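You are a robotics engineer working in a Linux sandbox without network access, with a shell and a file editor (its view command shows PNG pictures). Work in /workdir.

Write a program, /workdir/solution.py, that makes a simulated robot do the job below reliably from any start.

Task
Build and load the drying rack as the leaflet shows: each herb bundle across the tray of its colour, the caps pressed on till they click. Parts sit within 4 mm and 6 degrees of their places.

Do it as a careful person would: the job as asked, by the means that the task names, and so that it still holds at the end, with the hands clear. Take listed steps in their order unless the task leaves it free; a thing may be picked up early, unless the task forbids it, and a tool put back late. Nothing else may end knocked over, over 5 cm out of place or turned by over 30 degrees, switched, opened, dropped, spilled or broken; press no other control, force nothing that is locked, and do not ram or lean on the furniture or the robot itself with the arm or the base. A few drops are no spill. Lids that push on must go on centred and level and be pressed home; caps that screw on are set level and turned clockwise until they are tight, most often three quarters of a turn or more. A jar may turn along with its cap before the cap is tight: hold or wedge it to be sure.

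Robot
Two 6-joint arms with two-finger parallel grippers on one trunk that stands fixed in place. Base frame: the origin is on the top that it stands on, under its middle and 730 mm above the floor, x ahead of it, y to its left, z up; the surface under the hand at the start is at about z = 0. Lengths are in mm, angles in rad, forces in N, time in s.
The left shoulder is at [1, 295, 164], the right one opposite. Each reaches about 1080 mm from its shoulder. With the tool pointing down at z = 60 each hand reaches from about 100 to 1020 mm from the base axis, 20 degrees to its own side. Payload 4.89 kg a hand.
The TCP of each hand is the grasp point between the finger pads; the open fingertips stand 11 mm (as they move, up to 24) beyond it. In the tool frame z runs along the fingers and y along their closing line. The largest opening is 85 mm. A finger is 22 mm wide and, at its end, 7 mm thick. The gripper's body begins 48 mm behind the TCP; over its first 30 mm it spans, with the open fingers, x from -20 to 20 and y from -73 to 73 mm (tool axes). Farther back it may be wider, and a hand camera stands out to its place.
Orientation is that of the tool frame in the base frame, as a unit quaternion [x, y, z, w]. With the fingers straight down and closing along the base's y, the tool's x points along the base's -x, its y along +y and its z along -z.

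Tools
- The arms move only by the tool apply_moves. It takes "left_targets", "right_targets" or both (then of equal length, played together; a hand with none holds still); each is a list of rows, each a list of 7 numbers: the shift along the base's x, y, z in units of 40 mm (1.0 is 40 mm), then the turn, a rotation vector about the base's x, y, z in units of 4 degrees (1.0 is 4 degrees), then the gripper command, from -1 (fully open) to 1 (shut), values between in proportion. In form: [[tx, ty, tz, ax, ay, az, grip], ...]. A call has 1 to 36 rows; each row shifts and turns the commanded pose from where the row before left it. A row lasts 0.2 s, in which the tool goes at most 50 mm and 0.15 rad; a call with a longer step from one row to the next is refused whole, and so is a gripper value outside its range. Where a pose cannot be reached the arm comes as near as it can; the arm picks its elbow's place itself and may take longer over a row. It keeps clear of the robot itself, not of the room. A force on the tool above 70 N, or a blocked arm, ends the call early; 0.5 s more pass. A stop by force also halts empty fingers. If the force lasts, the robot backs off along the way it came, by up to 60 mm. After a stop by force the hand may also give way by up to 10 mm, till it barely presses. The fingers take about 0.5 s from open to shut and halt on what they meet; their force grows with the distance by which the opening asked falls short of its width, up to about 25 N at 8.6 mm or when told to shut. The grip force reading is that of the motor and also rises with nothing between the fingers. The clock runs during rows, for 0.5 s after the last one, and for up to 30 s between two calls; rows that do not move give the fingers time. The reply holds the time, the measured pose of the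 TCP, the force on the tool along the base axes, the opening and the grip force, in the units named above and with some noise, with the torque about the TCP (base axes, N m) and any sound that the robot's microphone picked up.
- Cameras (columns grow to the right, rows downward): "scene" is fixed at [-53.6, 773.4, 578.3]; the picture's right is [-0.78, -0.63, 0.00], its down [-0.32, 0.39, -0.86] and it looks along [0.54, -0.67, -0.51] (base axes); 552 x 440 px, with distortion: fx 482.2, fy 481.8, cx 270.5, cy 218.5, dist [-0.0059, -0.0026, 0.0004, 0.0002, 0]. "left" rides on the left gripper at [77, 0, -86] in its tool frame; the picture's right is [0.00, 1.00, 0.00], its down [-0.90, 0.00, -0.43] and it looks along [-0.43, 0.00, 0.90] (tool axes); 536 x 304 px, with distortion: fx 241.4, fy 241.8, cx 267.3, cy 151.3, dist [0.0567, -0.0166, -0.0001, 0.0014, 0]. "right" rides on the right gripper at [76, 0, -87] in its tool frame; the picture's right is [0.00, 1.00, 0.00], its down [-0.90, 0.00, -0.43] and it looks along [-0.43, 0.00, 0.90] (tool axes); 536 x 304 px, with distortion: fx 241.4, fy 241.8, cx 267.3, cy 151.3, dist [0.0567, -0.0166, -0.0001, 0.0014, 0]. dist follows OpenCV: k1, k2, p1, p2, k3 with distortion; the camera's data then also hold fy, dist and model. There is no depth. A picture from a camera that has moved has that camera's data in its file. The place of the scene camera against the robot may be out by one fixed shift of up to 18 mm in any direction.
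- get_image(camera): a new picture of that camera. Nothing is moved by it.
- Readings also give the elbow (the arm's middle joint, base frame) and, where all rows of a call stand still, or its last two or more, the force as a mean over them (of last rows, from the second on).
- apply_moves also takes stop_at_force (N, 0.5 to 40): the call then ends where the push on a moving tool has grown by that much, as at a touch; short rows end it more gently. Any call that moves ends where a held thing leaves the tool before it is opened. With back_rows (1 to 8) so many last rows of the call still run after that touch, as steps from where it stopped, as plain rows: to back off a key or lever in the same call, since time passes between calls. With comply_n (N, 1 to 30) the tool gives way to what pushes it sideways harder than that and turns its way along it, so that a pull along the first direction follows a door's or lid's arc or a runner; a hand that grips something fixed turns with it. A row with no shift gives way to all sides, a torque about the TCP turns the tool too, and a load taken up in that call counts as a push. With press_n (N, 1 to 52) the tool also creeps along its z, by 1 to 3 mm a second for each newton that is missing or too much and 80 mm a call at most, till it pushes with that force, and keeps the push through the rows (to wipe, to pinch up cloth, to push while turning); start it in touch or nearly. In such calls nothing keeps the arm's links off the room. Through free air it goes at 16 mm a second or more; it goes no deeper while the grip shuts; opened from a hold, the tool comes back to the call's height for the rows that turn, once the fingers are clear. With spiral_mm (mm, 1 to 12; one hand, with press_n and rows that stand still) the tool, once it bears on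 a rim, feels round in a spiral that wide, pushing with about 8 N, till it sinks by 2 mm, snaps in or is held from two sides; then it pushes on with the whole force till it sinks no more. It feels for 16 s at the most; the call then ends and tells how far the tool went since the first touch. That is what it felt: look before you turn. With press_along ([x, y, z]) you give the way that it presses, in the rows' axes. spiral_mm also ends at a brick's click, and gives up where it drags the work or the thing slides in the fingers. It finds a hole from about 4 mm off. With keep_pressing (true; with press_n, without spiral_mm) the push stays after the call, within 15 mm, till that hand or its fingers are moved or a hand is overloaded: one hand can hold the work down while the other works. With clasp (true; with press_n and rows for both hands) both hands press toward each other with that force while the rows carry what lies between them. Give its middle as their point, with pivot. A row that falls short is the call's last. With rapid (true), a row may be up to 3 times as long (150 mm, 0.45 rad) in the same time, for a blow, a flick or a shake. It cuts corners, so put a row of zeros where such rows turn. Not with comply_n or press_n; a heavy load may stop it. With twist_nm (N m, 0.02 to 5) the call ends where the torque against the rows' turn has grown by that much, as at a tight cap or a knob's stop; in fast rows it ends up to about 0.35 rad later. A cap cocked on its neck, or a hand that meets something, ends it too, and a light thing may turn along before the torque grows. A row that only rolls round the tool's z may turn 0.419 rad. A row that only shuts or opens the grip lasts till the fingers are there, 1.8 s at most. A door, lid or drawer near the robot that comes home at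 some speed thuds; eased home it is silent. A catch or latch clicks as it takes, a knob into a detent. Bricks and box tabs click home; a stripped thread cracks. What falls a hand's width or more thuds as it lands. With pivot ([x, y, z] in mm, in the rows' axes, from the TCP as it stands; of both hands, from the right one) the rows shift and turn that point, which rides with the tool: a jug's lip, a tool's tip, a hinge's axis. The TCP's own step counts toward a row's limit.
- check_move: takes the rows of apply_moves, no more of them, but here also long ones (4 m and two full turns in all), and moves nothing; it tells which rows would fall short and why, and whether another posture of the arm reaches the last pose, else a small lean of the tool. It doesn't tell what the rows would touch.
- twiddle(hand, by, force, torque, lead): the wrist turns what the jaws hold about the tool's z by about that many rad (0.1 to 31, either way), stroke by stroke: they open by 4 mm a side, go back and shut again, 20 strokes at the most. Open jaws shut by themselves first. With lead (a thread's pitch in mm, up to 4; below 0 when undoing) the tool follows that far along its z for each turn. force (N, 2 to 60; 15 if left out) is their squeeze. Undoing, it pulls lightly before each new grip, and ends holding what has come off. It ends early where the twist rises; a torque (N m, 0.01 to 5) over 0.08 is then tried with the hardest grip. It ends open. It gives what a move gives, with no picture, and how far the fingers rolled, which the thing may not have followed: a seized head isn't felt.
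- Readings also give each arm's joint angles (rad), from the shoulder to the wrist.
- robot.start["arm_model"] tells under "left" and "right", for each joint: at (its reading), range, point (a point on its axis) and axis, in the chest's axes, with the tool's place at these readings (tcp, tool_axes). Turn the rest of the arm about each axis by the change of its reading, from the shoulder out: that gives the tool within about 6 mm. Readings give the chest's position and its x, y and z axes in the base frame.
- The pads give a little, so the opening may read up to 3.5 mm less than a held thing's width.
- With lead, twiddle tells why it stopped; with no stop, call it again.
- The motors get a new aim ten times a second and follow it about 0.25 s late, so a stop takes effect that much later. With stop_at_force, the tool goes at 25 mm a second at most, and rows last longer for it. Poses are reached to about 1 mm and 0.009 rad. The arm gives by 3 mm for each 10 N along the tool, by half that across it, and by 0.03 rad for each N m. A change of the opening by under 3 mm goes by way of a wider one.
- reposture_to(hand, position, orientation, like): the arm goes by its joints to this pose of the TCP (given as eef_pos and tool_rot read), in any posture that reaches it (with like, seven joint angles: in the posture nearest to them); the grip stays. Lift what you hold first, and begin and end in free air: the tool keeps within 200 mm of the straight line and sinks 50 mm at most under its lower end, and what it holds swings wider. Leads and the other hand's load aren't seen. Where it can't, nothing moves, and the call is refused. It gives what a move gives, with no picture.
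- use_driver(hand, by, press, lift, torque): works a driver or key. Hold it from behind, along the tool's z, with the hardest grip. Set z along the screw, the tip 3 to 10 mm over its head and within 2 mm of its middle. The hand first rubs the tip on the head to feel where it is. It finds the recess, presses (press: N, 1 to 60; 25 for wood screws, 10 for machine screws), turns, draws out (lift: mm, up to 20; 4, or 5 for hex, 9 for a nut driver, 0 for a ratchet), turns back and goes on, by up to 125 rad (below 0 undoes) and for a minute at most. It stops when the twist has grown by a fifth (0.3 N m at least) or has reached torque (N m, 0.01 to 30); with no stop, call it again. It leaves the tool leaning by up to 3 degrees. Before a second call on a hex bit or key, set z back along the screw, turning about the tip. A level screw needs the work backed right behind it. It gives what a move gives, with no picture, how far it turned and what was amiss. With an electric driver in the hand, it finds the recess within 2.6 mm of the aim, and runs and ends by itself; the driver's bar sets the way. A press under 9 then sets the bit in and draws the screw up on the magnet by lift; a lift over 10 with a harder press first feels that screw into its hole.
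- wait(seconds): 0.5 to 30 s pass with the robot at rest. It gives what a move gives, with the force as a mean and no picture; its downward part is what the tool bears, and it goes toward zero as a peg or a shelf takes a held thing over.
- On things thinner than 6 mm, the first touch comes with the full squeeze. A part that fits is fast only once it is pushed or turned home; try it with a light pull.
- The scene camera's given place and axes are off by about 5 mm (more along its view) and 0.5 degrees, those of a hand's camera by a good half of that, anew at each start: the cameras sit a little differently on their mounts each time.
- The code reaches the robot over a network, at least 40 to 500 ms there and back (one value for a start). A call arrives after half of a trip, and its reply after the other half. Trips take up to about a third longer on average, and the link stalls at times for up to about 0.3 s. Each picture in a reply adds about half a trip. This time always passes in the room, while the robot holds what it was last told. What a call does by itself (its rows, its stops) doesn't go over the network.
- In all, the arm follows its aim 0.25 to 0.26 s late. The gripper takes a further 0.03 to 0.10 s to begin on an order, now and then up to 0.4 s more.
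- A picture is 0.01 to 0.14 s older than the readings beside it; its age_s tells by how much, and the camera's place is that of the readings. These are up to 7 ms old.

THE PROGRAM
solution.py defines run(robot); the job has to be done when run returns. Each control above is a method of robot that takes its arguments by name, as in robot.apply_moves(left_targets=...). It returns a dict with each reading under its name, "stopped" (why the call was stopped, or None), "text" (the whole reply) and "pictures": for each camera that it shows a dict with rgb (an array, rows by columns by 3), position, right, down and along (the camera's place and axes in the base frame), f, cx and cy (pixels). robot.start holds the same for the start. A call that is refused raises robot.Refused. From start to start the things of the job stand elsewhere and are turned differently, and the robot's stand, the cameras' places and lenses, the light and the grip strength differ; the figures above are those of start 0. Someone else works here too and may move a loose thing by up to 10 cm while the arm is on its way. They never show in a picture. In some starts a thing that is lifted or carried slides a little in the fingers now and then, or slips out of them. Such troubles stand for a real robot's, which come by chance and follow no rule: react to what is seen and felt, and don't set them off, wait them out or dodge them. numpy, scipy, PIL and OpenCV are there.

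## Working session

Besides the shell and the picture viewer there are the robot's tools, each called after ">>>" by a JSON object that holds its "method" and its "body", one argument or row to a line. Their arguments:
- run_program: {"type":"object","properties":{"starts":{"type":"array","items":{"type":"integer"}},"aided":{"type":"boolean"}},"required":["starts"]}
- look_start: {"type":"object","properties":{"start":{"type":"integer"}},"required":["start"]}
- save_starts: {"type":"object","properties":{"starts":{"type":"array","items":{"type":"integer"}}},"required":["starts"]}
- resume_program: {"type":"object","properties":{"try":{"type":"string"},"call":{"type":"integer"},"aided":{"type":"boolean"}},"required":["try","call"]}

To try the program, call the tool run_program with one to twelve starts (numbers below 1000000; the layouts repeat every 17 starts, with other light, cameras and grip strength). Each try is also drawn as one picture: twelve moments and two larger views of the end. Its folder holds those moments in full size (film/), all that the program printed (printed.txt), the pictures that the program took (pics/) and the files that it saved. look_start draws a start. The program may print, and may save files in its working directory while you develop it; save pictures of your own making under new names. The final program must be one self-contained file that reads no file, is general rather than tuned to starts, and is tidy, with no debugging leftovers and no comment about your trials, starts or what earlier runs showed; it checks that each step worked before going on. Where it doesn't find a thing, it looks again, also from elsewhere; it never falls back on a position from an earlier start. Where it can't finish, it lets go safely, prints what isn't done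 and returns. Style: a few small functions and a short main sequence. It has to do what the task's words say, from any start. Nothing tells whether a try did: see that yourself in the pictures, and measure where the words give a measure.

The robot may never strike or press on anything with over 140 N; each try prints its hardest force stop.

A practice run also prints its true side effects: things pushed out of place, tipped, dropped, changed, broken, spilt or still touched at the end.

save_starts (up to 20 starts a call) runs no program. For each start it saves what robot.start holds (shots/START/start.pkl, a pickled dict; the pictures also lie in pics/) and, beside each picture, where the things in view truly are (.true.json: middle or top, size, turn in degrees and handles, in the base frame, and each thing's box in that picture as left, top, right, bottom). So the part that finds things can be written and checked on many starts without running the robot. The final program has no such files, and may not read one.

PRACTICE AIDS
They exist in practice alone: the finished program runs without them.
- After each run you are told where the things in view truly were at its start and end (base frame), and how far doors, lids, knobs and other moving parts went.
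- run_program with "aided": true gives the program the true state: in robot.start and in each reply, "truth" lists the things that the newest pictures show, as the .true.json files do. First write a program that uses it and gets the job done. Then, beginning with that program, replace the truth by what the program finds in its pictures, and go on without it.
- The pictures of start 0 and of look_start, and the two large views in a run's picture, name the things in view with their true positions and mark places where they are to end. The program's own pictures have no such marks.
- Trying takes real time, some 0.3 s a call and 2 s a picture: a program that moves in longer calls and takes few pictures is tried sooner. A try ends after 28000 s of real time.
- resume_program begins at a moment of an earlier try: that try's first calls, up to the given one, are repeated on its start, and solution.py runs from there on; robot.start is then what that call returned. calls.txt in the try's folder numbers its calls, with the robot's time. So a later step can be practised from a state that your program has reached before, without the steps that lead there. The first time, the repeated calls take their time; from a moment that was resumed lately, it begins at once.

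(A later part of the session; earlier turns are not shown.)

```bash
cd /workdir/dev; cat p5_move.py p6_scene.py
```

```text
# ---------------------------------------------------------------- moving

def line(start, end, step=40, swing=7):
    """Poses along a straight way, without its start."""
    shift, turn = difference(start, end)
    count = int(np.ceil(max(norm(shift) / step, norm(turn) / swing, 1)))
    shares = np.arange(1, count + 1)[:, None] / count
    return list(rigid(start[:3, 3] + shares * shift,
                      Rotation.from_rotvec(shares * turn, degrees=True) * Rotation.from_matrix(start[:3, :3])))


def arc(sign, start, end, long_way):
    """Poses along a swing round an arm's base; a load that is level at both ends stays level."""
    *_, z, w = Rotation.from_matrix(end[:3, :3] @ start[:3, :3].T).as_quat(canonical=True)
    twist = np.degrees(2 * np.arctan2(z, w))
    twist -= long_way * np.copysign(360, twist)
    base = frame(*SHOULDER[:2] * (1, sign))
    a, b = inv(base) @ start, inv(base) @ end
    first, last = (np.degrees(np.arctan2(pose[1, 3], pose[0, 3])) for pose in (a, b))
    shift, lean = difference(frame(yaw=-first) @ a, frame(yaw=-last) @ b)[0], difference(a, frame(yaw=-twist) @ b)[1]
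    length = norm(shift) + np.radians(abs(last - first)) * max(norm(a[:2, 3]), norm(b[:2, 3]))
    shares = np.linspace(0, 1, int(max(length / 40, (abs(twist) + norm(lean)) / 7)) + 2)[1:]
    places = apply(frame(yaw=shares * (last - first)), [a[:3, 3]])[:, 0] + (
        apply(frame(yaw=first + shares * (last - first)), [shift])[:, 0] * shares[:, None])
    turns = (Rotation.from_euler("z", shares[:, None] * twist, degrees=True)
             * Rotation.from_rotvec(shares[:, None] * lean, degrees=True) * Rotation.from_matrix(a[:3, :3]))
    return list(base @ rigid(places, turns))


def home(sign):
    return frame(400, 440 * sign, 380) @ DOWN


def viewpoint(target, distance, yaw, slant):
    """The tool's pose from which its camera looks at a point, slanting from the vertical by so much."""
    return frame(*target, yaw, -slant) @ frame(z=distance) @ DOWN @ inv(frame(77, 0, -86, pitch=-25.5))


class Arm:
    """One arm with its hand, its camera and what it holds; aim is the commanded pose, pose the measured one."""

    def __init__(self, robot, side):
        self.robot, self.side, self.sign = robot, side, 1 if side == "left" else -1
        self.mount, self.opening, self.sounds = np.eye(4), 85, []
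        self.load = self.grasp = self.held_width = self.origin = None
        self.read(robot.start)
        self.aim = self.pose

    def read(self, reply):
        self.pose = rigid(reply[self.side + "_eef_pos"], Rotation.from_quat(reply[self.side + "_tool_rot"]))
        self.width, self.force = reply[self.side + "_gripper_width"], np.array(reply[self.side + "_ft_force"])
        self.sounds += re.findall(r"\b(snap|click|pop)\b", "".join(re.findall("heard:.*", reply["text"])))
        if self.load:
            self.load.pose = self.pose @ self.grasp
        return reply

    def balls(self):
        return posture(self.sign, self.pose, self.width)[1]

    def rows(self, poses):
        return {self.side + "_targets": [[*map(float, shift / 40), *map(float, turn / 4), float(1 - self.opening / 42.5)]
                                         for shift, turn in map(difference, [self.aim, *poses], poses)]}

    def follow(self, poses, **options):
        """Runs through poses, until the robot stops; the aim is then drawn towards what was measured."""
        for first in range(0, len(poses), 36):
            way = poses[first:first + 36]
            reply = self.read(self.robot.apply_moves(**self.rows(way), **options))
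            if reply["stopped"]:
                passed = [pose for a, b in zip([self.aim, *way], way) for pose in line(a, b, .25)]
                way = [min(passed, key=lambda pose: norm((pose - self.pose)[:3] * (100, 100, 100, 1)))]
            shift, turn = apart(way[-1], self.pose)
            self.aim = self.pose if shift > 4 or turn > 1 or "press_n" in options else (
                frame(*.25 * (self.pose - way[-1])[:3, 3]) @ way[-1])
            if self.load and self.width < self.held_width / 2:
                fallen, self.load.pose, self.load = self.load, None, None
                raise Failed(f"the {fallen.kind.name} slipped out of the fingers")
            if reply["stopped"]:
                break
        return reply

    def move(self, poses):
        """Goes along a free way and eases to rest."""
        reply = self.follow(poses[:-1] + line([self.aim, *poses][-2], poses[-1], 12) + poses[-1:])
        if reply["stopped"] or apart(self.pose, poses[-1])[0] > 15:
            raise Failed(f"the {self.side} arm did not get through: {reply['stopped']}")

    def settle(self, pose, tolerance=.8):
        for _ in range(4):
            self.move(line(self.aim, pose))
            if apart(self.pose, pose)[0] < tolerance:
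                return

    def lift(self, height):
        self.move(line(self.aim, raised(self.aim, height), 20))

    def touch(self, pose, force):
        """Goes gently towards a pose; tells whether something was met on the way."""
        return bool(self.follow(line(self.aim, pose, 4), stop_at_force=force)["stopped"])

    def grip(self, opening):
        if opening != self.opening:
            self.opening = opening
            self.follow([self.aim])


class Space:
    """Where an arm, with a given opening and load, stays clear of everything."""

    def __init__(self, arm, opening, things, other=None, load=None, grasp=None):
        self.sign, self.opening, self.solids = arm.sign, opening, Solids(things)
        self.other = other.balls() if other else posture(-arm.sign, home(-arm.sign), 85)[1]
        self.cargo = apply(grasp, load.kind.hull) if load else None

    def room(self, tool):
        slack, balls = posture(self.sign, tool, self.opening)
        if slack < 0 or gap(balls[28:], balls[:16]) < 25:
            return -np.inf
        moving = balls[3:]
        rooms = [3 + 150 * slack, (self.solids.distance(moving[:, :3]) - moving[:, 3] - np.where(moving[:, 3] > 45, 10, 0)).min(),
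                 (moving[:, 2] - moving[:, 3]).min() + 4, gap(moving, self.other) - 25]
        if self.cargo is not None:
            cargo = apply(tool, self.cargo)
            rooms += [self.solids.distance(cargo).min(), cargo[:, 2].min() + 4,
                      gap(np.c_[cargo, 0 * cargo[:, 0]], np.vstack([balls[2:25], self.other[2:]]))]
        return min(rooms)

    def room_along(self, stops):
        return min(self.room(pose) for a, b in zip(stops, stops[1:]) for pose in [a, *line(a, b, 25)])

    def routes(self, start, end, attempts):
        """Free ways up, across and down: plain ones first, then by random stops. Only their ends may be snug."""
        snug = [min(3, self.room(pose) - 1) for pose in (start, end)]

        def free(pose):
            ways = [np.hypot(*(pose - other)[:2, 3]) + apart(pose, other)[1] for other in (start, end)]
            return self.room(pose) >= min(18 if attempt < 300 else 10, *(margin + way / 15 for margin, way in zip(snug, ways)))

        for attempt in range(attempts):
            level = max(start[2, 3], end[2, 3]) + 40 * (attempt // 2)
            rises = (level - start[2, 3], level - end[2, 3]) if attempt < 14 else RANDOM.choice((0, 0, 30, 90, 200), 2)
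            stops = [raised(start, rises[0]), raised(end, rises[1])]
            if attempt >= 30:
                x, y, z, yaw = RANDOM.uniform((250, -150, 100, -180), (520, 450, 480, 180))
                stops.insert(1, frame(x, self.sign * y, z, yaw) @ frame(*-start[:3, 3]) @ start)
            across = [pose for a, b in zip(stops, stops[1:])
                      for pose in arc(self.sign, a, b, attempt % 2 if attempt < 30 else RANDOM.integers(2))]
            route = line(start, stops[0]) + across + line(stops[-1], end)
            if all(map(free, stops + route[::5] + route)):
                yield route


# ---------------------------------------------------------------- the scene

class Scene:
    """The arms, and what is known of the things on the table."""

    def __init__(self, robot):
        self.robot, self.arms = robot, [Arm(robot, "right"), Arm(robot, "left")]
        kinds = [CORNER, LEAFLET, *TRAYS.values(), *BUNDLES.values(), FOOT, RAIL, RAIL, HOLDER, *[CAP] * 4]
        self.things = [Thing(CAMERA_POLE, np.eye(4)), *map(Thing, kinds)]
        self.corner, self.foot, self.mirages = self.the(CORNER), self.the(FOOT), []

    def the(self, kind):
        return next(thing for thing in self.things if thing.kind is kind and not thing.built)

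    def besides(self, *things):
        return [thing for thing in self.things if thing.pose is not None and thing not in things]

    def built(self):
        return [thing for thing in self.things if thing.built]

    def on_table(self):
        """The loose parts that lie about."""
        return [thing for thing in self.besides(self.foot, *(arm.load for arm in self.arms))
                if thing.kind.loose and len(thing.kind.marks) and not thing.built]

    def other(self, arm):
        return self.arms[self.arms.index(arm) - 1]

    def table(self):
        x, y = self.corner.pose[:2, 3]
        return (40, x - 8), (y + 8, y + 1192)

    def travel(self, arm, goal, pace=45):
        space = Space(arm, arm.opening, self.besides(arm.load), self.other(arm), arm.load, arm.grasp)
        for route in islice(space.routes(arm.aim, goal, 2000), 6):
            outline = route[::-(len(route) // 36 + 1)][::-1]
            if "fall short" not in self.robot.check_move(**arm.rows(outline))["text"]:
                return arm.move([pose for a, b in zip([arm.aim, *route], route) for pose in line(a, b, pace, pace / 4)])
        raise Failed(f"the {arm.side} arm has no free way")

    def park(self, arm):
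        if apart(arm.pose, home(arm.sign))[0] > 15:
            self.travel(arm, home(arm.sign))

    def go(self, arm, goal, pace=45):
        self.park(self.other(arm))
        self.travel(arm, goal, pace)

    def picture(self, arm):
        data = self.robot.get_image(camera=arm.side)["pictures"][arm.side]
        return Picture(data, arm, np.vstack([each.balls() for each in self.arms]))

    def view(self, arm, pose):
        arm.grip(85)
        self.go(arm, pose)
        return self.picture(arm)

    def overview(self, arm, swing=0):
        """Pictures of one arm's half of the table from above."""
        stations = ((500, 400, 0), (380, 430, -80), (420, 200, -80), (280, 120, -150))
        return [self.view(arm, viewpoint((x, y * arm.sign, 0), 450, (yaw + swing) * arm.sign, 0)) for x, y, yaw in stations]

    def views_of(self, arm, targets, distance, slants):
        """Pictures of some poses' origins, each looking along that pose's x as far as there is room."""
        space = Space(arm, 85, self.besides())
        for target in targets:
            poses = (viewpoint(target[:3, 3], distance + more, heading(target) + swing, slant)
                     for slant in slants for more in (0, 70) for swing in (0, -30, 30))
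            for pose in islice((pose for pose in poses if space.room(pose) > 20), 1):
                yield self.view(arm, pose)

    def confirm(self, thing, pictures, expected):
        """Refines a thing's pose, and tells whether the pictures show it there."""
        kind, others = thing.kind, self.besides(thing)
        evidence = Evidence(pictures, [other for other in others if kind not in BUNDLES.values() or other.kind not in TRAYS.values()])
        if kind in BUNDLES.values():
            balance(thing, evidence)
        elif fit(thing, pictures, others, reach=12 if expected else 5) < (.35 if expected else .55) and kind in (CAP, LADDER, SIGN):
            return False
        (score,), (seen,) = evidence.score(kind, thing.pose[None]) if len(kind.marks) else ([1], [1])
        return min(score, seen - .1) > (.25 if expected else .4)

    def find(self, thing, pictures):
        """Checks a thing's place, or searches for it if that is unknown; tells whether it was found."""
        known, rejected = thing.pose, []
        if known is not None and self.confirm(thing, pictures, True):
            return True
        while known is None and len(rejected) < 4:
            thing.pose = Evidence(pictures, self.besides(thing) + self.mirages + rejected).search(thing.kind, *self.table())
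            if self.confirm(thing, pictures, False):
                return True
            rejected.append(copy(thing))
        thing.pose = known
        return False

    def forget(self, thing):
        """Gives up a part's place; a cap that was not there is not looked for there again at once."""
        if thing.kind is CAP:
            self.mirages.append(copy(thing))
        if len(thing.kind.marks):
            thing.pose = None

    def find_furniture(self, pictures):
        x, y, _ = lattice((650, 850), (-850, -450), 0, 6).T
        self.corner.pose = Evidence(pictures, self.besides()).climb(CORNER, frame(x, y), (4, 2, 1), turn=.1)
        x, y, _ = apply(self.corner.pose, lattice((-330, -150), (250, 950), 0, 8)).T
        guesses = frame(x, y, 0, RANDOM.uniform(-10, 10, len(x)))
        self.the(LEAFLET).pose = Evidence(pictures, self.besides()).climb(LEAFLET, guesses, (12, 7, 4, 2, 1), turn=.3)

    def find_lost(self, pictures):
        """Searches for all things whose place is unknown, with more pictures from elsewhere if need be."""
        for swing in (40, -20, 80, None):
            for thing in [thing for thing in self.things if thing.pose is None]:
                if self.find(thing, pictures) and thing.kind is HOLDER:
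                    self.things += [Thing(LADDER, thing.pose @ place) for place in LADDERS_STORED]
                    self.things += [Thing(SIGN, thing.pose @ SIGN_STORED)]
            lost = [thing.kind.name for thing in self.things if thing.pose is None]
            if not lost:
                return
            if swing is None:
                raise Failed(f"not found: {', '.join(lost)}")
            pictures = [picture for arm in self.arms for picture in self.overview(arm, swing)]
            if swing == 80:
                self.mirages.clear()

    def find_front(self, pictures):
        """Turns the foot's pose so that the face with the label is its front."""
        def brownness(pose):
            def faces(picture):
                _, y, z = apply(inv(pose), [picture.pose[:3, 3]])[0]
                return -58 - y > .3 * z

            label = apply(pose, lattice((-28, 28), -58, (14, 18), 4))
            votes, seen = Evidence(pictures, self.besides(self.foot)).at(label, COLOURS.index("brown"), faces)
            return np.where(seen, votes, .6).mean()

        self.foot.pose = min((self.foot.pose @ frame(yaw=yaw) for yaw in (0, 180)), key=brownness)

    def survey(self):
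        """Finds everything from above, then looks closely all round the foot, which also tunes the cameras."""
        for arm in self.arms:
            arm.lift(380 - arm.pose[2, 3])
        taken = {arm: self.overview(arm) for arm in self.arms}
        for arm in self.arms:
            arm.mount = calibrate(taken[arm])
        self.find_furniture(sum(taken.values(), []))
        self.find_lost(sum(taken.values(), []))
        faces = [self.foot.pose @ frame(0, 0, 16, yaw) @ frame(-50) for yaw in (0, 90, 180, 270)]
        for arm in self.arms[::-1]:
            taken[arm] += self.views_of(arm, faces, 230, (35, 20, 5))
            arm.mount = calibrate(taken[arm])
        fit(self.foot, sum(taken.values(), []), self.besides(self.foot))
        self.find_front(sum(taken.values(), []))

    def survey_again(self):
        """Checks where the loose parts lie, and finds those that are elsewhere now."""
        pictures = [picture for arm in self.arms for picture in self.overview(arm)]
        for thing in self.on_table():
            _, (seen,) = Evidence(pictures, self.besides(thing)).score(thing.kind, thing.pose[None])
            if seen > .6 and not self.find(thing, pictures):
                thing.pose = None
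        self.find_lost(pictures)

    def measure_rack(self, picture):
        """Moves all that is built to where a picture shows it."""
        parts = [(inv(self.foot.pose) @ thing.pose, thing.kind) for thing in self.built() if thing.kind not in BUNDLES.values()]
        rack = Thing(Kind("rack", [block.moved(place) for place, kind in parts for block in kind.blocks],
                          lines=[moved_edges(edges, place) for place, kind in parts for edges in kind.lines]), self.foot.pose)
        agreement = fit(rack, [picture], self.besides(*self.built()), (2, 2, 0, 2, 0, 0))
        shift = rack.pose @ inv(self.foot.pose)
        for thing in self.built():
            thing.pose = shift @ thing.pose
        return agreement
```

```bash
cd /workdir/dev; cat p7_hand.py p8_job.py
```

```text
# ---------------------------------------------------------------- handling

HOVER = 70


@dataclass
class Plan:
    """Which arm takes a part by which hold, from where, and the part's last poses on the way to its place."""
    arm: Arm
    hold: Hold
    start: np.ndarray
    way: np.ndarray


def from_above(pose):
    return np.array([raised(pose, HOVER), pose])


def options(arms, kind, starts, ways, things, rough=False):
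    """Plans for bringing a part from one of some starts along one of some ways, the most comfortable first."""
    space = cache(lambda arm, opening: Space(arm, opening, things))
    ways = [way @ frame(yaw=turn) for way in ways for turn in kind.turns]

    @cache
    def tightness(arm, hold, index, taking):
        stops = (from_above(starts[index]) if taking else ways[index]) @ hold.pose
        if space(arm, hold.opening).room(stops[-1]) < 1 or space(arm, 85).room(stops[0]) < 1:
            return np.inf
        room = space(arm, hold.opening).room_along(stops)
        return 100 / (2 + min(room, 15)) - 100 / 17 if room >= 1 else np.inf

    def effort(arm, hold, start, way):
        base, ends = SHOULDER[:2] * (1, arm.sign), (starts[start], ways[way][-1])
        return hold.cost + sum(abs(np.hypot(*end[:2, 3] - base) - 400) for end in ends) / 40 - ends[0][:3, 0] @ ends[1][:3, 0]

    choices = list(product(arms, kind.holds + kind.rough_holds * rough, range(len(starts)), range(len(ways))))
    queue = [(effort(*choice), index, 0) for index, choice in enumerate(choices)]
    heapify(queue)
    while queue and queue[0][0] < np.inf:
        cost, index, checked = heappop(queue)
        arm, hold, start, way = choices[index]
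        if checked == 2:
            yield Plan(arm, hold, starts[start], ways[way])
        else:
            heappush(queue, (cost + tightness(arm, hold, (way, start)[checked], checked), index, checked + 1))


def passable(plan, kind, things):
    """Whether the arm has a way to a plan's start, across with the part, and back."""
    arm, tool = plan.arm, plan.hold.pose
    start, end = raised(plan.start @ tool, HOVER), plan.way[0] @ tool
    empty, loaded = Space(arm, 85, things), Space(arm, plan.hold.width, things, None, Thing(kind), inv(tool))
    legs = (loaded, start, end), (empty, home(arm.sign), start), (empty, end, home(arm.sign))
    return all(next(space.routes(a, b, 120), None) for space, a, b in legs)


def choose(scene, thing, ways, rough=False, ignored=()):
    """The best plan for a part as it lies, or None."""
    things = scene.besides(thing, *ignored)
    plans = islice(options(scene.arms, thing.kind, [thing.pose], ways, things, rough), 6)
    return next((plan for plan in plans if passable(plan, thing.kind, things)), None)


def reachable(scene, kind, pose, things, rough=False):
    return any(options(scene.arms, kind, [pose], [from_above(pose)], things, rough))


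def grasp(scene, thing, plan):
    """Looks at a part from close by and closes the fingers on it."""
    arm, hold = plan.arm, plan.hold
    if not scene.find(thing, [scene.view(arm, raised(thing.pose @ hold.pose, HOVER))]):
        scene.forget(thing)
        raise Failed(f"the {thing.kind.name} is not where it was")
    take = thing.pose @ hold.pose
    arm.grip(hold.opening)
    arm.settle(raised(take, 32))
    if arm.touch(take, 5) and apart(arm.pose, take)[0] > 3:
        raise Failed(f"the fingers met something at the {thing.kind.name}")
    arm.settle(take)
    arm.grip(0)
    if abs(arm.width - hold.width) > 4:
        arm.grip(hold.opening)
        raise Failed(f"the fingers did not get the {thing.kind.name}")
    arm.load, arm.grasp, arm.held_width, arm.origin = thing, inv(hold.pose), arm.width, thing.pose


def release(arm):
    arm.load = None
    arm.grip(round(arm.held_width) + 14)


def carry(scene, thing, plan, pace=45):
    """Picks a part up and takes it to the start of its way."""
    grasp(scene, thing, plan)
    plan.arm.move(line(plan.arm.aim, raised(plan.arm.aim, HOVER), min(pace, 20)))
    scene.go(plan.arm, plan.way[0] @ plan.hold.pose, pace)


def measure_load(scene, arm, picture):
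    """Finds how a part lies in the fingers, which let it slide between them only."""
    agreement = fit(arm.load, [picture], scene.besides(arm.load), (2, .3, 1.5, .2, 2, .2), inv(arm.grasp))
    arm.grasp = inv(arm.pose) @ arm.load.pose
    return agreement


def bring(arm, pose):
    arm.settle(pose @ inv(arm.grasp))


def set_down(arm, goal):
    """Lowers a carried part until it rests, lets go and rises."""
    thing = arm.load
    bring(arm, raised(goal, 30))
    arm.touch(raised(goal, -1) @ inv(arm.grasp), 3)
    if thing.pose[2, 3] > goal[2, 3] + 8:
        raise Failed(f"something is under the {thing.kind.name}")
    release(arm)
    thing.pose = frame(*thing.pose[:2, 3], goal[2, 3], heading(thing.pose))
    arm.lift(HOVER)


def free_spots(scene, thing, near, avoid=()):
    """Places on the table with room for a thing, the nearest to a pose first."""
    (_, far), (right, left) = scene.table()
    x, y, yaw = RANDOM.uniform((150, right + 100, -180), (far - 100, left - 100, 180), (4000, 3)).T
    solids = Solids([*scene.besides(thing), *avoid])
    for pose in frame(x, y, 0, yaw)[np.argsort(np.hypot(x - near[0, 3], y - near[1, 3]))]:
        if solids.distance(apply(pose, thing.kind.hull)).min() > 20:
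            yield pose


def shift(scene, thing, spots):
    """Moves a thing to an easy one among the first of some spots."""
    while ways := [from_above(spot) for spot in islice(spots, 6)]:
        if plan := choose(scene, thing, ways, rough=True):
            carry(scene, thing, plan)
            return set_down(plan.arm, plan.way[-1])
    raise Failed(f"the {thing.kind.name} cannot be moved aside")


def free_up(scene, thing):
    """Moves a loose neighbour away if that keeps the fingers from a part."""
    neighbours = sorted(scene.on_table(), key=lambda other: apart(thing.pose, other.pose)[0])[:4]
    for other in neighbours:
        if choose(scene, thing, [from_above(thing.pose)], rough=True, ignored=[other]):
            if other is not thing:
                shift(scene, other, free_spots(scene, other, other.pose, [Thing(HOLDER, thing.pose)]))
            return
    scene.forget(thing)
    raise Failed(f"the {thing.kind.name} is out of reach")


def plan_for(scene, thing, way, suits=lambda spot: True):
    """A plan for a part. If there is none as it lies, the part is first put on a suitable spot."""
    for _ in range(3):
        if suits(thing.pose) and (plan := choose(scene, thing, [way])):
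            return plan
        if thing in scene.on_table():
            free_up(scene, thing)
            things, spots = scene.besides(thing), list(islice(free_spots(scene, thing, (thing.pose + way[0]) / 2), 500))
            plans = unique(options(scene.arms, thing.kind, spots, [way], things))
            shift(scene, thing, (plan.start for plan in plans if suits(plan.start) and passable(plan, thing.kind, things)))
    raise Failed(f"there is no way for the {thing.kind.name}")


def unique(plans):
    """The first plan for each start."""
    seen = set()
    for plan in plans:
        if id(plan.start) not in seen:
            seen.add(id(plan.start))
            yield plan


def thread(scene, arm, seat, depth):
    """Feels for the opening under a carried part, round its seat in the foot's frame, and lowers the part into it."""
    for count in range(36):
        if count % 6 == 0:
            bring(arm, scene.foot.pose @ raised(seat, depth + 14))
            picture = scene.picture(arm)
            scene.measure_rack(picture)
            measure_load(scene, arm, picture)
        radius = .5 * np.sqrt(count)
        goal = scene.foot.pose @ seat @ frame(radius * np.cos(2.4 * count), radius * np.sin(2.4 * count))
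        bring(arm, raised(goal, depth + 4))
        arm.touch(raised(goal, -3) @ inv(arm.grasp), 3)
        if arm.load.pose[2, 3] < seat[2, 3] + depth - 6:
            return
        arm.lift(4)
    raise Failed(f"the {arm.load.kind.name} does not go in")


# ---------------------------------------------------------------- the job

def tray_way(foot, colour):
    return foot @ TRAY_SEATS[colour] @ frame(0, (-100, 0, 0), (10, 10, 0))


def with_frame(scene, foot):
    """What will stand on the table when the trays go in, apart from the loose parts."""
    return ([thing for thing in scene.besides() if not thing.kind.loose or thing.kind is SIGN] + [Thing(FOOT, foot)]
            + [Thing(kind, foot @ seat) for kind in (LADDER, RAIL, CAP) for seat in SEATS[kind]])


def loadable(scene, foot, margin):
    """Whether every tray could be slid into a rack that stands there."""
    things, tray = with_frame(scene, foot), Thing(TRAYS["green"])

    def fits(arm, knob, way):
        return (Space(arm, knob.opening, things, None, tray, inv(knob.pose)).room(way[0] @ knob.pose) > margin
                and Space(arm, knob.opening, things).room_along(way @ knob.pose) > margin)

    return all(any(fits(arm, knob, tray_way(foot, colour)) for arm in scene.arms for knob in tray.kind.holds)
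               for colour in HERBS)


def turning_plan(scene):
    """How to drag and turn the foot so that its front is free, and which loose parts lie in the way of that."""
    foot, choices = scene.foot, []
    for x, y, turn in RANDOM.uniform((-130, -130, -190), (70, 130, 190), (1200, 3)):
        way = np.array([foot.pose, *frame(x, y) @ foot.pose @ frame(yaw=np.linspace(0, turn, 13))])
        swept = np.vstack(apply(np.array([*line(*way[:2], 15), *way]), ring(95, 58, [9], 15)))
        in_way = [thing for thing in scene.besides(foot) if thing.distance(swept).min() < 7]
        if all(thing.kind.loose for thing in in_way):
            choices.append((100 * len(in_way) + np.hypot(x, y) + abs(turn) / 4, way, in_way))
    for _, way, in_way in sorted(choices, key=lambda choice: choice[0]):
        if loadable(scene, way[-1], 10) and (plan := choose(scene, foot, [way], ignored=in_way)):
            return plan, in_way
    raise Failed("there is no room to turn the foot")


def place_foot(scene):
    """The foot stays where it is, unless its front has no room for the trays."""
    foot = scene.foot
    if not loadable(scene, foot.pose, 4):
        plan, in_way = turning_plan(scene)
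        for thing in in_way:
            shift(scene, thing, free_spots(scene, thing, thing.pose, [Thing(FOOT, pose) for pose in plan.way]))
        grasp(scene, foot, plan)
        stops = [foot.pose, *plan.way[1:]]
        plan.arm.move([pose @ plan.hold.pose for a, b in zip(stops, stops[1:]) for pose in line(a, b, 8, 3)])
        plan.arm.load = None
        plan.arm.grip(plan.hold.opening)
        plan.arm.lift(HOVER)
        foot.pose = plan.way[-1]
        if not scene.find(foot, [scene.view(plan.arm, plan.arm.aim)]):
            raise Failed("the foot is not where it should be")
    foot.built = True


def clear_round_rack(scene):
    """Moves parts that the finished rack would put out of reach, as far as the hands get at them now."""
    rack = with_frame(scene, scene.foot.pose) + [Thing(TRAYS[colour], scene.foot.pose @ TRAY_SEATS[colour]) for colour in HERBS]
    surroundings = [Thing(FOOT, scene.foot.pose @ frame(y=y)) for y in (-90, 70)]
    for thing in scene.on_table():
        kind = thing.kind
        if not reachable(scene, kind, thing.pose, rack, True) and reachable(scene, kind, thing.pose, scene.besides(thing), True):
            spots = free_spots(scene, thing, thing.pose, surroundings)
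            shift(scene, thing, (spot for spot in spots if reachable(scene, kind, spot, rack)))


def mount(scene, kind, seat):
    """A part goes into or onto its seat; a cap is pressed until it clicks."""
    thing = scene.the(kind)
    plan = plan_for(scene, thing, from_above(scene.foot.pose @ seat))
    arm, seat = plan.arm, inv(scene.foot.pose) @ plan.way[-1]
    carry(scene, thing, plan)
    arm.sounds.clear()
    thread(scene, arm, seat, DEPTHS[kind])
    for force in (6, 10) if kind is CAP else (6,):
        if not clicked(arm):
            arm.touch(raised(arm.aim, -12), force)
    if thing.pose[2, 3] > seat[2, 3] + 4:
        raise Failed(f"the {kind.name} is stuck above its seat")
    release(arm)
    thing.pose, thing.built = scene.foot.pose @ seat, True
    arm.lift(HOVER)
    if kind is CAP and not clicked(arm):
        press_cap(arm, thing)


def clicked(arm):
    return arm.sounds[-1:] in (["snap"], ["click"])


def press_cap(arm, cap):
    """Presses on a cap with the shut fingertips until it clicks."""
    top = frame(*cap.pose[:2, 3], cap.pose[2, 3] + 18 + FINGERTIP, heading(arm.aim) + 180) @ DOWN
    arm.grip(0)
    arm.settle(raised(top, 15))
    for force in (8, 14, 22):
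        if not clicked(arm):
            arm.touch(raised(top, -8), force)
    arm.lift(HOVER)


def look_at_rack(scene, arm, height):
    """Measures the rack from its front, and returns the picture."""
    front = scene.foot.pose @ frame(0, -45, height, 90)
    for picture in chained(scene.views_of(each, [front], 230, (50, 35, 20)) for each in (arm, scene.other(arm))):
        if scene.measure_rack(picture) > .4:
            return picture
    raise Failed("the rack is not where it was")


def chained(groups):
    return (item for group in groups for item in group)


def lies_true(tray, bundle):
    offset = inv(tray.pose @ BUNDLE_SEAT) @ bundle.pose
    return norm(offset[:2, 3]) < 2.5 and abs(offset[1, 0]) < .05


def lay_bundle(scene, tray, bundle):
    """A bundle goes across the middle of its tray."""
    plan = plan_for(scene, bundle, from_above(tray.pose @ BUNDLE_SEAT))
    arm, seat = plan.arm, inv(tray.pose) @ plan.way[-1]
    carry(scene, bundle, plan)
    if not scene.find(tray, [scene.picture(arm)]):
        raise Failed(f"the {tray.kind.name} is not where it was")
    set_down(arm, tray.pose @ seat)
    pictures = [*scene.views_of(arm, [frame(*bundle.pose[:3, 3], heading(arm.aim) + 180)], 220, (0, 15))] or [scene.view(arm, arm.aim)]
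    bundle.pose[2, 3] = 3
    if not (scene.find(tray, pictures) and scene.find(bundle, pictures)):
        raise Failed(f"the {bundle.kind.name} is not seen in its tray")


def slide_in(scene, colour, plan):
    """A filled tray goes by its knob onto its ledges."""
    tray, bundle = scene.the(TRAYS[colour]), scene.the(BUNDLES[colour])
    arm = plan.arm
    look_at_rack(scene, arm, TRAY_SEATS[colour][2, 3])
    outside, inside, seat = plan.way = tray_way(scene.foot.pose, colour)
    carry(scene, tray, plan, 14)
    bundle.pose = None
    measure_load(scene, arm, scene.picture(arm))
    bring(arm, outside)
    if arm.touch(inside @ inv(arm.grasp), 2.5) and apart(tray.pose, inside)[0] > 3:
        bring(arm, outside)
        raise Failed(f"the {tray.kind.name} caught on the rack")
    arm.touch(raised(seat, -1) @ inv(arm.grasp), 3)
    release(arm)
    arm.move(line(arm.aim, outside @ plan.hold.pose, 15))
    tray.pose, tray.built, bundle.pose, bundle.built = seat, True, seat @ BUNDLE_SEAT, True
    picture = look_at_rack(scene, arm, seat[2, 3])
    probe = copy(tray); scene.things.remove(tray); scene.find(probe, [picture]); scene.things.append(tray)


def load_tray(scene, colour):
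    """A tray is put within easy reach if need be, gets its bundle and goes into the rack."""
    tray, bundle = scene.the(TRAYS[colour]), scene.the(BUNDLES[colour])

    def fillable(pose):
        return reachable(scene, bundle.kind, pose @ BUNDLE_SEAT, [*scene.besides(tray, bundle), Thing(tray.kind, pose)])

    plan = plan_for(scene, tray, tray_way(scene.foot.pose, colour), fillable)
    for _ in range(3):
        if not lies_true(tray, bundle):
            lay_bundle(scene, tray, bundle)
    slide_in(scene, colour, plan)


def put_back(scene, arm):
    """Returns a part to where it was taken from, or else lowers it where it is."""
    try:
        arm.lift(30)
        scene.go(arm, raised(arm.origin, HOVER) @ inv(arm.grasp))
        set_down(arm, arm.origin)
    except Failed:
        if arm.load:
            arm.touch(raised(arm.aim, -arm.load.pose[2, 3]), 3)
            scene.forget(arm.load)
            release(arm)


def free_hands(scene):
    for arm in scene.arms:
        if arm.load:
            put_back(scene, arm)
        if arm.pose[2, 3] < 300:
            arm.lift(40)


def persist(scene, step, *arguments):
    for remaining in (3, 2, 1, 0):
        try:
            return step(scene, *arguments)
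        except Failed as trouble:
            if not remaining:
                raise
            print(f"Trying again: {trouble}")
            free_hands(scene)
            scene.survey_again()


def run(robot):
    scene = Scene(robot)
    try:
        scene.survey()
        persist(scene, place_foot)
        for kind in (LADDER, RAIL, CAP):
            persist(scene, clear_round_rack)
            for seat in SEATS[kind]:
                persist(scene, mount, kind, seat)
        for colour in HERBS:
            persist(scene, load_tray, colour)
        persist(scene, mount, SIGN, *SEATS[SIGN])
        for arm in scene.arms:
            scene.park(arm)
        print("The rack is built and loaded.")
    except Failed as trouble:
        print(f"Not finished: {trouble}")
```

```bash
cd /workdir/dev; cat hook.py hook2.py hook3.py mkres.sh exp4.py offplan.py plan.sh dumps.py off.py det.sh t_detect.py; ls /workdir /workdir/*/ | head -80; nproc; free -g
```

```text
# ======== development hook
import pickle, time, traceback
np.set_printoptions(precision=1, suppress=True, linewidth=200)
LOG = open('log.txt', 'w')
STATE = {'truth': None, 'calls': 0, 'n': 0, 'clock': 0}
def log(*a):
    print(f"[{STATE['calls']} {STATE['clock']:.0f}s]", *a, file=LOG, flush=True)
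def vals(pose):
    return np.r_[pose[:3, 3], Rotation.from_matrix(pose[:3, :3]).as_euler('ZYX', degrees=True)].round(1)
class Spy:
    def __init__(s, robot): s.robot, s.start, s.Refused = robot, robot.start, robot.Refused
    def __getattr__(s, name):
        def call(**kw):
            r = getattr(s.robot, name)(**kw); STATE['calls'] += 1; STATE['clock'] = r.get('clock', STATE['clock'])
            if r.get('truth'): STATE['truth'] = r['truth']
            STATE['reply'] = r
            extra = [l for l in r['text'].split('\n') if not l.startswith(('left_', 'right_', 'clock', 'chest', 'left joints', 'right joints'))]
            if name == 'apply_moves' and (extra or r['stopped']): (lambda t: t and log('   reply:', t[:300]))(' | '.join(l for l in extra if 'by as much as was asked' not in l and 'so far' not in l))
            if name == 'check_move' and 'fall short' in r['text']: log('   check:', r['text'][:200])
            return r
        return call
def truth_of(thing):
    names = {'foot': 'rack foot', 'cap': 'dowel cap', 'sign': 'drying sign'}
    n = names.get(thing.kind.name, thing.kind.name.replace(' tray', ' drying tray'))
    mid = apply(thing.pose, [thing.kind.extent.mean(1) * (1, 'tray' not in n, 1)])[0]
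    c = [u for u in STATE['truth'] or [] if u['name'] == n]
    if not c: return ''
    u = min(c, key=lambda u: norm(mid - u['centre']))
    per = 360 if 'tray' in n else 180
    return f"err {mid - u['centre']} yaw {(heading(thing.pose) - u['yaw'] + per / 2) % per - per / 2:.1f} truetilt {u['tilt']}"
def overlay(p, things, f=2, others=()):
    im = cv2.resize(p.rgb[..., ::-1], None, fx=f, fy=f, interpolation=cv2.INTER_CUBIC); S = Solids([*things, *others])
    for t in things:
        if t.kind is CORNER: continue
        m, s = edge_points(t, p, S)
        for a, b in zip(p.project(apply(t.pose, m - s * .2)), p.project(apply(t.pose, m + s * .2))):
            if abs(a).max() < 1000 and abs(b).max() < 1000:
                cv2.line(im, tuple((((a + .5) * f - .5) * 16).astype(int)), tuple((((b + .5) * f - .5) * 16).astype(int)), (255, 255, 0), 1, cv2.LINE_AA, 4)
    return im
def dump(name, scene, p, things=None):
    STATE['n'] += 1; name = f"d{STATE['n']:03d}_{name}"
    cv2.imwrite(name + '.jpg', overlay(p, things or scene.besides(), others=scene.besides()), [1, 88])
    pickle.dump(dict(rgb=p.rgb, given=p.given, focus=p.focus, centre=p.centre, dist=p.dist, robot=p.robot > 0, tool=p.tool, mount=p.arm.mount, side=p.arm.side,
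        things=[(t.kind.name, t.pose, t.built) for t in scene.things], truth=STATE['truth']), open(name + '.pkl', 'wb'))
    return name
def save_state(scene, name):
    import base64, zlib
    d = dict(things=[(t.kind.name, t.pose, t.built) for t in scene.things], mounts=[a.mount for a in scene.arms], openings=[a.opening for a in scene.arms], aims=[a.aim for a in scene.arms],
             loads=[(scene.things.index(a.load), a.grasp) if a.load else None for a in scene.arms], calls=STATE['calls'])
    open(f"state_{name}.txt", 'w').write(repr(base64.b64encode(zlib.compress(pickle.dumps(d)))))
    log('STATE', name)
def load_state(scene, text):
    import base64, zlib
    d = pickle.loads(zlib.decompress(base64.b64decode(text)))
    kinds = {k.name: k for k in [CAMERA_POLE, CORNER, LEAFLET, FOOT, RAIL, HOLDER, CAP, LADDER, SIGN, *TRAYS.values(), *BUNDLES.values()]}
    scene.things = [Thing(kinds[n], p, b) for n, p, b in d['things']]
    scene.corner = scene.things[1]; scene.foot = next(t for t in scene.things if t.kind is FOOT)
    for a, m, o, aim, l in zip(scene.arms, d['mounts'], d['openings'], d['aims'], d['loads']):
        a.mount, a.opening, a.aim = m, o, aim
        if l: a.load, a.grasp = scene.things[l[0]], l[1]
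    STATE['calls'] = d['calls']
SC = {}
def wrap(owner, name, after=None, before=None):
    get = (lambda: globals()[name]) if owner is None else (lambda: getattr(owner, name))
    inner = get()
    def outer(*a, **k):
        pre = before(*a, **k) if before else None
        r = inner(*a, **k)
        if after:
            try: after(r, pre, *a, **k)
            except Exception: log('HOOKERR', traceback.format_exc()[-300:])
        return r
    if owner is None: globals()[name] = outer
    else: setattr(owner, name, outer)
def _find(r, pre, scene, thing, pictures):
    sc = ''
    if thing.pose is not None and len(thing.kind.marks): sc = np.round(Evidence(pictures, scene.besides(thing)).score(thing.kind, thing.pose[None]), 2).ravel().tolist()
    if len(pictures) == 1 or pre is None or not r:
        log('  find', thing.kind.name, len(pictures), 'OK' if r else 'NO', sc, round(STATE.get('agree', 0), 2), '' if thing.pose is None else f'{vals(thing.pose)[:4]} {truth_of(thing)}', dump('find', scene, pictures[0]) if len(pictures) == 1 else '')
wrap(Scene, 'find', _find, lambda scene, thing, pictures: thing.pose)
wrap(None, 'fit', lambda r, *a, **k: STATE.update(agree=r))
wrap(Scene, 'measure_rack', lambda r, pre, scene, p: log('  rack', round(r, 2), vals(inv(pre) @ scene.foot.pose)[[0, 1, 3]], truth_of(scene.foot), '' if p.arm.load else dump('rack', scene, p)), lambda scene, p: scene.foot.pose)
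wrap(None, 'measure_load', lambda r, pre, scene, arm, p: log('  load', round(r, 2), vals(inv(pre) @ arm.load.pose), truth_of(arm.load), 'w', arm.width, dump('load', scene, p)), lambda scene, arm, p: arm.load.pose)
wrap(None, 'grasp', lambda r, pre, scene, t, plan: log('  grasp', t.kind.name, plan.arm.side, vals(plan.hold.pose), 'w', plan.arm.width))
def _touch(r, pre, arm, pose, force):
    if arm.load: log('  touch', force, r, vals(inv(SC['s'].foot.pose) @ arm.load.pose) if SC['s'].foot.pose is not None else '', arm.force, arm.width)
    elif r: log('  touch0', force, r, (arm.pose - pose)[:3, 3], arm.force, arm.width)
wrap(Arm, 'touch', _touch)
wrap(Scene, '__init__', lambda r, pre, scene, robot: SC.update(s=scene))
def _survey(r, pre, scene):
    log('survey', [vals(a.mount) for a in scene.arms], vals(scene.foot.pose), truth_of(scene.foot))
wrap(Scene, 'survey', _survey)
def _step(scene, step, *a):
    name = '_'.join([step.__name__] + [x if isinstance(x, str) else x.name.replace(' ', '') for x in a if not isinstance(x, np.ndarray)])
    save_state(scene, f"{STATE['calls']}_{name}")
wrap(None, 'persist', None, _step)
_print = print
def print(*a, **k):
    if 'file' not in k: log('PRINT', *a)
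    _print(*a, **k)
_run = run
def run(robot):
    t0 = time.time()
    try: _run(Spy(robot))
    except Exception: log(traceback.format_exc()); _print('CRASH')
    log('real time', time.time() - t0)
_follow = Arm.follow
def follow(arm, poses, **o):
    load, before = arm.load, arm.load and arm.load.pose
    try: return _follow(arm, poses, **o)
    except Failed:
        log('DROP', load.kind.name, vals(arm.pose @ arm.grasp), 'w', arm.width, STATE['reply']['text'][-200:].replace('\n', '|'))
        sc = SC['s']; spot = arm.pose[:3, 3] * (1, 1, 0)
        arm.lift(40)
        name = {'cap': 'dowel cap', 'sign': 'drying sign'}.get(load.kind.name, load.kind.name.replace(' tray', ' drying tray'))
        for p in sc.views_of(arm, [frame(*spot, y) for y in (0, -90 * arm.sign, 180)], 380, (0, 15)):
            dump('drop', sc, p)
        log('LIES', [(u['name'], u['centre'], u['tilt']) for u in STATE['truth'] if u['name'] == name or u['tilt'] > 4 and 'leaflet' not in u['name']])
        raise
Arm.follow = follow
#!/bin/bash
# usage: mkres.sh statefile expfile
cd /workdir/dev; (echo "SAVED = $(cat $1)"; cat $2) > /tmp/res.py
cat >> /tmp/res.py <<'PY'
def _run(robot):
    scene = Scene(robot); load_state(scene, SAVED); experiment(scene)
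PY
./build.sh hook.py hook2.py /tmp/res.py
def slide_in(scene, colour, plan):
    tray, arm = scene.the(TRAYS[colour]), plan.arm
    def tilt():
        scene.robot.get_image(camera=arm.side)
        return [u['tilt'] for u in STATE['truth'] if u['name'] == 'yellow drying tray']
    for y, z, t in ((-52, 2, 26), (-50, 2, 26), (-49.5, .5, 26), (-52, .5, 26), (-52, 2, 18), (-50, .5, 18), (-48, .5, 30)):
        h = holds((0, y, z), 16, 34, (90,), (t,))[0]
        out = []
        for opening in (0, 11):
            scene.find(tray, [scene.view(arm, raised(tray.pose @ h.pose, HOVER))])
            take = tray.pose @ h.pose
            arm.grip(34); arm.settle(take @ frame(z=-30)); arm.touch(take, 5); arm.settle(take); arm.grip(opening)
            f0 = scene.robot.wait(seconds=2)
            arm.move(line(arm.aim, raised(arm.aim, 25), 14)); a = tilt()
            f1 = scene.robot.wait(seconds=6); b = tilt()
            arm.follow([raised(arm.aim, d) for d in (0, 30) * 6] + [arm.aim]); c = tilt()
            out.append((opening, arm.width, a, b, c, f1[arm.side + '_ft_force'][2], f1[arm.side + '_wrist_torque'], f1[arm.side + '_grip_force']))
            arm.move(line(arm.aim, take, 8)); arm.grip(34); arm.move(line(arm.aim, take @ frame(z=-40), 20))
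        log('EXP', y, z, t, out)
def experiment(scene):
    load_tray(scene, 'yellow')
import sys,os; os.chdir('/tmp'); sys.path.insert(0,'/workdir/dev')
exec(open('/workdir/solution.py').read().split('# ======== development hook')[0])
import pickle,time
from lay import truth
np.set_printoptions(precision=0,suppress=True)
kinds={k.name:k for k in [CAMERA_POLE,CORNER,LEAFLET,FOOT,RAIL,HOLDER,CAP,LADDER,SIGN,*TRAYS.values(),*BUNDLES.values()]}
def make(k):
    class R: start=pickle.load(open(f'/workdir/shots/{k}/start.pkl','rb'))
    sc=Scene(R); th=[Thing(kinds[n],p) for n,p in pickle.load(open(f'/tmp/det{k}.pkl','rb'))]
    caps=[t for t in th if t.kind is CAP]; th=[t for t in th if t.kind is not CAP]
    caps=caps[:4]
    sc.things=th+caps; sc.corner=sc.the(CORNER); sc.foot=sc.the(FOOT)
    if abs((heading(sc.foot.pose)-truth(k)[0]['yaw']+180)%360-180)>90: sc.foot.pose=sc.foot.pose@frame(yaw=180)
    for a in sc.arms: a.pose=a.aim=home(a.sign); a.width=85
    return sc
OUT=[]
def follow(self,poses,**o):
    self.pose=self.aim=poses[-1]; self.width=self.held_width if self.load else (WID[0] if self.opening==0 else self.opening); self.sounds=['snap']
    if self.load: self.load.pose=self.pose@self.grasp
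    ROWS[0]+=len(poses)*.2+.7
    return {'stopped':None}
Arm.follow=follow; WID=[0]; ROWS=[0]
Scene.picture=lambda s,a:None; Scene.find=lambda s,t,p:True; Scene.measure_rack=lambda s,p:1; Scene.survey_again=lambda s:None
measure_load=lambda *a:1
_grasp=grasp
def grasp(sc,t,plan):
    WID[0]=plan.hold.width; OUT.append(t.kind.name[:3]+plan.arm.side[0].upper()+f'{min(Space(plan.arm,plan.hold.opening,sc.besides(t)).room_along(w@plan.hold.pose) for w in (from_above(t.pose),plan.way)):.0f}'+('' if t.kind is not FOOT else f'{(plan.way[-1]-t.pose)[:2,3]}>{heading(plan.way[-1]):.0f}')); _grasp(sc,t,plan)
_shift=shift
def shift(*a): _shift(*a); OUT[-1]+='*'
_travel=Scene.travel
def travel(s,arm,goal,*a):
    t0=time.time(); r0=ROWS[0]; _travel(s,arm,goal,*a)
    if ROWS[0]-r0>30 or time.time()-t0>4: OUT.append(f'(route {ROWS[0]-r0:.0f} {time.time()-t0:.0f}s)')
Scene.travel=travel
Scene.survey=lambda s:None
_S=Scene; _print=print
def print(*a): OUT.append('<'+' '.join(a)+'>')
for k in map(int,sys.argv[1:]):
    Scene=_S; sc=make(k%17); OUT.clear(); t0=time.time(); ROWS[0]=0; RANDOM=np.random.default_rng(k)
    if k>=17:
        for t in RANDOM.choice(sc.on_table(),3,False):
            sp=[p for p in islice(free_spots(sc,t,t.pose),60) if apart(p,t.pose)[0]<100]
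            if sp: t.pose=sp[-1]
    class Rb:
        def check_move(s,**k): return {'text':''}
    sc.robot=Rb(); Scene=lambda r:sc
    try: run(None)
    except Exception:
        import traceback; OUT.append(traceback.format_exc()[-400:])
    _print(k,f'{time.time()-t0:.0f}s/{ROWS[0]:.0f}s',' '.join(OUT).replace('<The rack is built and loaded.>','OK'),flush=True)
./build.sh hook.py hook2.py; (timeout 550 python3 offplan.py 0 1 2 3 4 5 6 7 8 > /tmp/o1 2>&1 & timeout 550 python3 offplan.py 9 10 11 12 13 14 15 16 > /tmp/o2 2>&1; wait); cat /tmp/o1 /tmp/o2
import pickle,glob,sys,time,types
sys.path.insert(0,'/workdir/dev')
exec(open('/workdir/dev/off.py').read())
np.set_printoptions(precision=1,suppress=True,linewidth=200)
KINDS={k.name:k for k in [CAMERA_POLE,CORNER,LEAFLET,FOOT,RAIL,HOLDER,CAP,LADDER,SIGN,*TRAYS.values(),*BUNDLES.values()]}
def load(f):
    d=pickle.load(open(f,'rb')); arm=types.SimpleNamespace(mount=d['mount'],side=d['side'],pose=d['tool'])
    g=d['given']; data=dict(rgb=d['rgb'],position=g[:3,3],right=g[:3,0],down=g[:3,1],along=g[:3,2],f=d['focus'][0],fy=d['focus'][1],cx=d['centre'][0],cy=d['centre'][1],dist=d['dist'])
    class Pic(Picture):
        def relative_tones(s):
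            s.robot=np.where(d['robot'],np.inf,-np.inf).astype(np.float32); return super().relative_tones()
    p=Pic(data,arm,np.zeros((0,4)))
    return p,[Thing(KINDS[n],q,b) for n,q,b in d['things'] if q is not None],d['truth']
def true_pose(kind,T,near=None):
    n=NAME.get(kind.name,kind.name.replace(' tray',' drying tray')); c=[u for u in T if u['name']==n]
    if not c: return None
    u=c[0] if near is None else min(c,key=lambda u:norm(near[:3,3]-u['centre']))
    return frame(*u['centre'],u['yaw'])@frame(0,0,-kind.extent[2].mean())
def ortho(p,pose,z,xs=65,ys=30,s=3):
    X,Y=np.meshgrid(np.arange(-xs,xs,1/s),np.arange(ys,-ys,-1/s)); u=np.float32(p.project(apply(pose,np.c_[X.ravel(),Y.ravel(),X.ravel()*0+z]))).reshape(*X.shape,2)
    return cv2.remap(np.ascontiguousarray(p.rgb[...,::-1]),u,None,cv2.INTER_CUBIC),u
import pickle,glob,sys,time,types
sys.path.insert(0,'/workdir/dev')
for f in ('p1_geom','p2_parts','p3_vision','p4_body'): exec(open(f'/workdir/dev/{f}.py').read())
from lay import truth
def survey(k):
    run=glob.glob(f'/workdir/runs/00[78]_start{k}')[0]; out=[]
    for h,sg in(('r',-1),('l',1)):
        arm=types.SimpleNamespace(mount=np.eye(4),table_tone=None,side=h)
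        for i in range(4):
            d,p,R,_,_=pickle.load(open(f'{run}/{h}s{i}.pkl','rb')); arm.pose=rigid(p,Rotation.from_matrix(R))
            balls=np.vstack([posture(sg,arm.pose,85)[1],posture(-sg,frame(430,-sg*430,360)@DOWN,85)[1]])
            out.append(Picture(d,arm,balls))
    return out
PCOL=np.array([(120,170,210),(80,120,150),(190,230,250),(65,25,5),(30,60,110),(-30,-60,-110),(90,90,90),(0,170,0),(0,230,255),(0,0,230),(200,0,140)])
def classes(p):
    im=(p.shares@PCOL).clip(0,255).astype(np.uint8); im[p.robot>0]//=2; return im
def overlay(p,things,f=2,others=()):
    im=cv2.resize(p.rgb[...,::-1],None,fx=f,fy=f,interpolation=cv2.INTER_CUBIC); S=Solids([*things,*others])
    for t in things:
        if t.kind is CORNER: continue
        m,s=edge_points(t,p,S)
        for a,b in zip(p.project(apply(t.pose,m-s*.25)),p.project(apply(t.pose,m+s*.25))):
            if abs(a).max()<1000 and abs(b).max()<1000: cv2.line(im,tuple((((a+.5)*f-.5)*16).astype(int)),tuple((((b+.5)*f-.5)*16).astype(int)),(255,255,0),1,cv2.LINE_AA,4)
    return im
def sheet(ims,cols,out='/tmp/a.png'):
    h=max(i.shape[0] for i in ims); w=max(i.shape[1] for i in ims)
    ims=[np.pad(i,((0,h-i.shape[0]),(0,w-i.shape[1]),(0,0))) for i in ims]
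    while len(ims)%cols: ims.append(ims[0]*0)
    cv2.imwrite(out,np.vstack([np.hstack(ims[i:i+cols]) for i in range(0,len(ims),cols)]))
NAME={'foot':'rack foot','top rail':'top rail','cap':'dowel cap','sign':'drying sign','ladder side':'ladder side'}
def err(t,T):
    n=NAME.get(t.kind.name,t.kind.name.replace(' tray',' drying tray'))
    if t.kind is HOLDER: return np.r_[t.pose[:2,3]-(438,T[1]['centre'][1]-32),heading(t.pose)]
    if t.kind is LEAFLET: return np.r_[t.pose[:2,3]-(535.5,T[1]['centre'][1]-232),heading(t.pose)]
    if t.kind is CORNER: return np.r_[t.pose[:2,3]-(745,T[1]['centre'][1]-832),heading(t.pose)]
    c=[u for u in T if u['name']==n]
    if not c: return None
    u=min(c,key=lambda u:norm(t.pose[:2,3]-u['centre'][:2])); per=360 if 'tray' in n else 180
    e=np.r_[t.pose[:2,3]-u['centre'][:2],0 if t.kind is CAP else (heading(t.pose)-u['yaw']+per/2)%per-per/2]
    return None if t.kind is CAP and len(c)<4 and norm(e)>15 else e
(python3 t_detect.py 0 1 2 3 4 5 6 7 8 > /tmp/o1 2>&1 & python3 t_detect.py 9 10 11 12 13 14 15 16 > /tmp/o2 2>&1; wait); cat /tmp/o1 /tmp/o2
exec(open('/workdir/dev/off.py').read())
for f in ('p5_move','p6_scene'): exec(open(f'/workdir/dev/{f}.py').read())
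_fit=fit; AG=[0]
def fit(*a,**k): AG[0]=_fit(*a,**k); return AG[0]
for k in [int(a) for a in sys.argv[1:]]:
    t0=time.time(); P=survey(k); T=truth(k); out=[]
    for ps in (P[:4],P[4:]): ps[0].arm.mount=calibrate(ps)
    class R: start=pickle.load(open(f'/workdir/shots/{k}/start.pkl','rb'))
    sc=Scene(R); sc.find_furniture(P); sc.things.append(Thing(CAP))
    for t in [t for t in sc.things if t.pose is None]:
        ok=sc.find(t,P)
        if not ok: out.append(f'{t.kind.name[:3]} NO/{AG[0]*10:.0f}'); continue
        (s,),_=Evidence(P,sc.besides(t)).score(t.kind,t.pose[None]); e=err(t,T)
        if t.kind is CAP or norm(e)>3.5 or s<.6 or (AG[0]<.55 and not t.kind.tint): out.append(f"{t.kind.name[:3]} {s*10:.0f}/{AG[0]*10:.0f}"+('?' if e is None else f"({norm(e[:2]):.0f},{abs(e[2]):.0f})"))
        if t.kind is HOLDER: sc.things+=[Thing(LADDER,t.pose@s) for s in LADDERS_STORED]+[Thing(SIGN,t.pose@SIGN_STORED)]
    pickle.dump([(t.kind.name,t.pose) for t in sc.besides()],open(f'/tmp/det{k}.pkl','wb'))
    print(k,f'{time.time()-t0:.0f}s',' '.join(out),flush=True)
/workdir:
__pycache__
dev
pics
runs
shots
solution.py
start0

/workdir/__pycache__/:
solution.cpython-313.pyc

/workdir/dev/:
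base0.py
build.sh
det.sh
drawdet.py
dumps.py
exp1.py
exp2.py
exp3.py
exp4.py
hook.py
hook2.py
hook3.py
lay.py
meas.py
mkres.sh
off.py
offplan.py
p1_geom.py
p2_parts.py
p3_vision.py
p4_body.py
p5_move.py
p6_scene.py
p7_hand.py
p8_job.py
plan.sh
t_bal.py
t_detect.py
t_fit.py
t_pal.py

/workdir/pics/:

/workdir/runs/:
002_start1
003_start0
004_start0
005_start0
006_start0
007_start0
007_start1
007_start2
007_start3
007_start4
007_start5
007_start6
007_start7
007_start8
008_start10
008_start11
008_start12
008_start13
008_start14
008_start15
008_start16
008_start9
009_start4
010_start4
011_start4
012_start4
013_start4
014_start0
014_start1
014_start11
014_start13
014_start3
014_start4
2
               total        used        free      shared  buff/cache   available
Mem:               3           0           3           0           0           3
Swap:              0           0           0
```

```bash
cd /workdir; ls runs; ls runs/015_start2 | head -20; ls runs/015_start2/film; du -sh runs; df -h /workdir | tail -1; cat runs/015_start2/printed.txt | head -40
```

```text
002_start1
003_start0
004_start0
005_start0
006_start0
007_start0
007_start1
007_start2
007_start3
007_start4
007_start5
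007_start6
007_start7
007_start8
008_start10
008_start11
008_start12
008_start13
008_start14
008_start15
008_start16
008_start9
009_start4
010_start4
011_start4
012_start4
013_start4
014_start0
014_start1
014_start11
014_start13
014_start3
014_start4
015_start10
015_start12
015_start14
015_start15
015_start16
015_start2
015_start21
015_start5
015_start6
015_start7
015_start8
015_start9
016_start14
calls.txt
d001_find.jpg
d001_find.pkl
d002_load.jpg
d002_load.pkl
d003_find.jpg
d003_find.pkl
d004_load.jpg
d004_load.pkl
d005_find.jpg
d005_find.pkl
d006_load.jpg
d006_load.pkl
d007_find.jpg
d007_find.pkl
d008_load.jpg
d008_load.pkl
d009_find.jpg
d009_find.pkl
d010_load.jpg
00_0s.png
01_46s.png
02_101s.png
03_152s.png
04_215s.png
05_310s.png
06_434s.png
07_611s.png
08_844s.png
09_990s.png
10_1161s.png
11_1341s.png
1.4G	runs
/dev/vda        252G  2.9G   79G   4% /
The rack is built and loaded.
```

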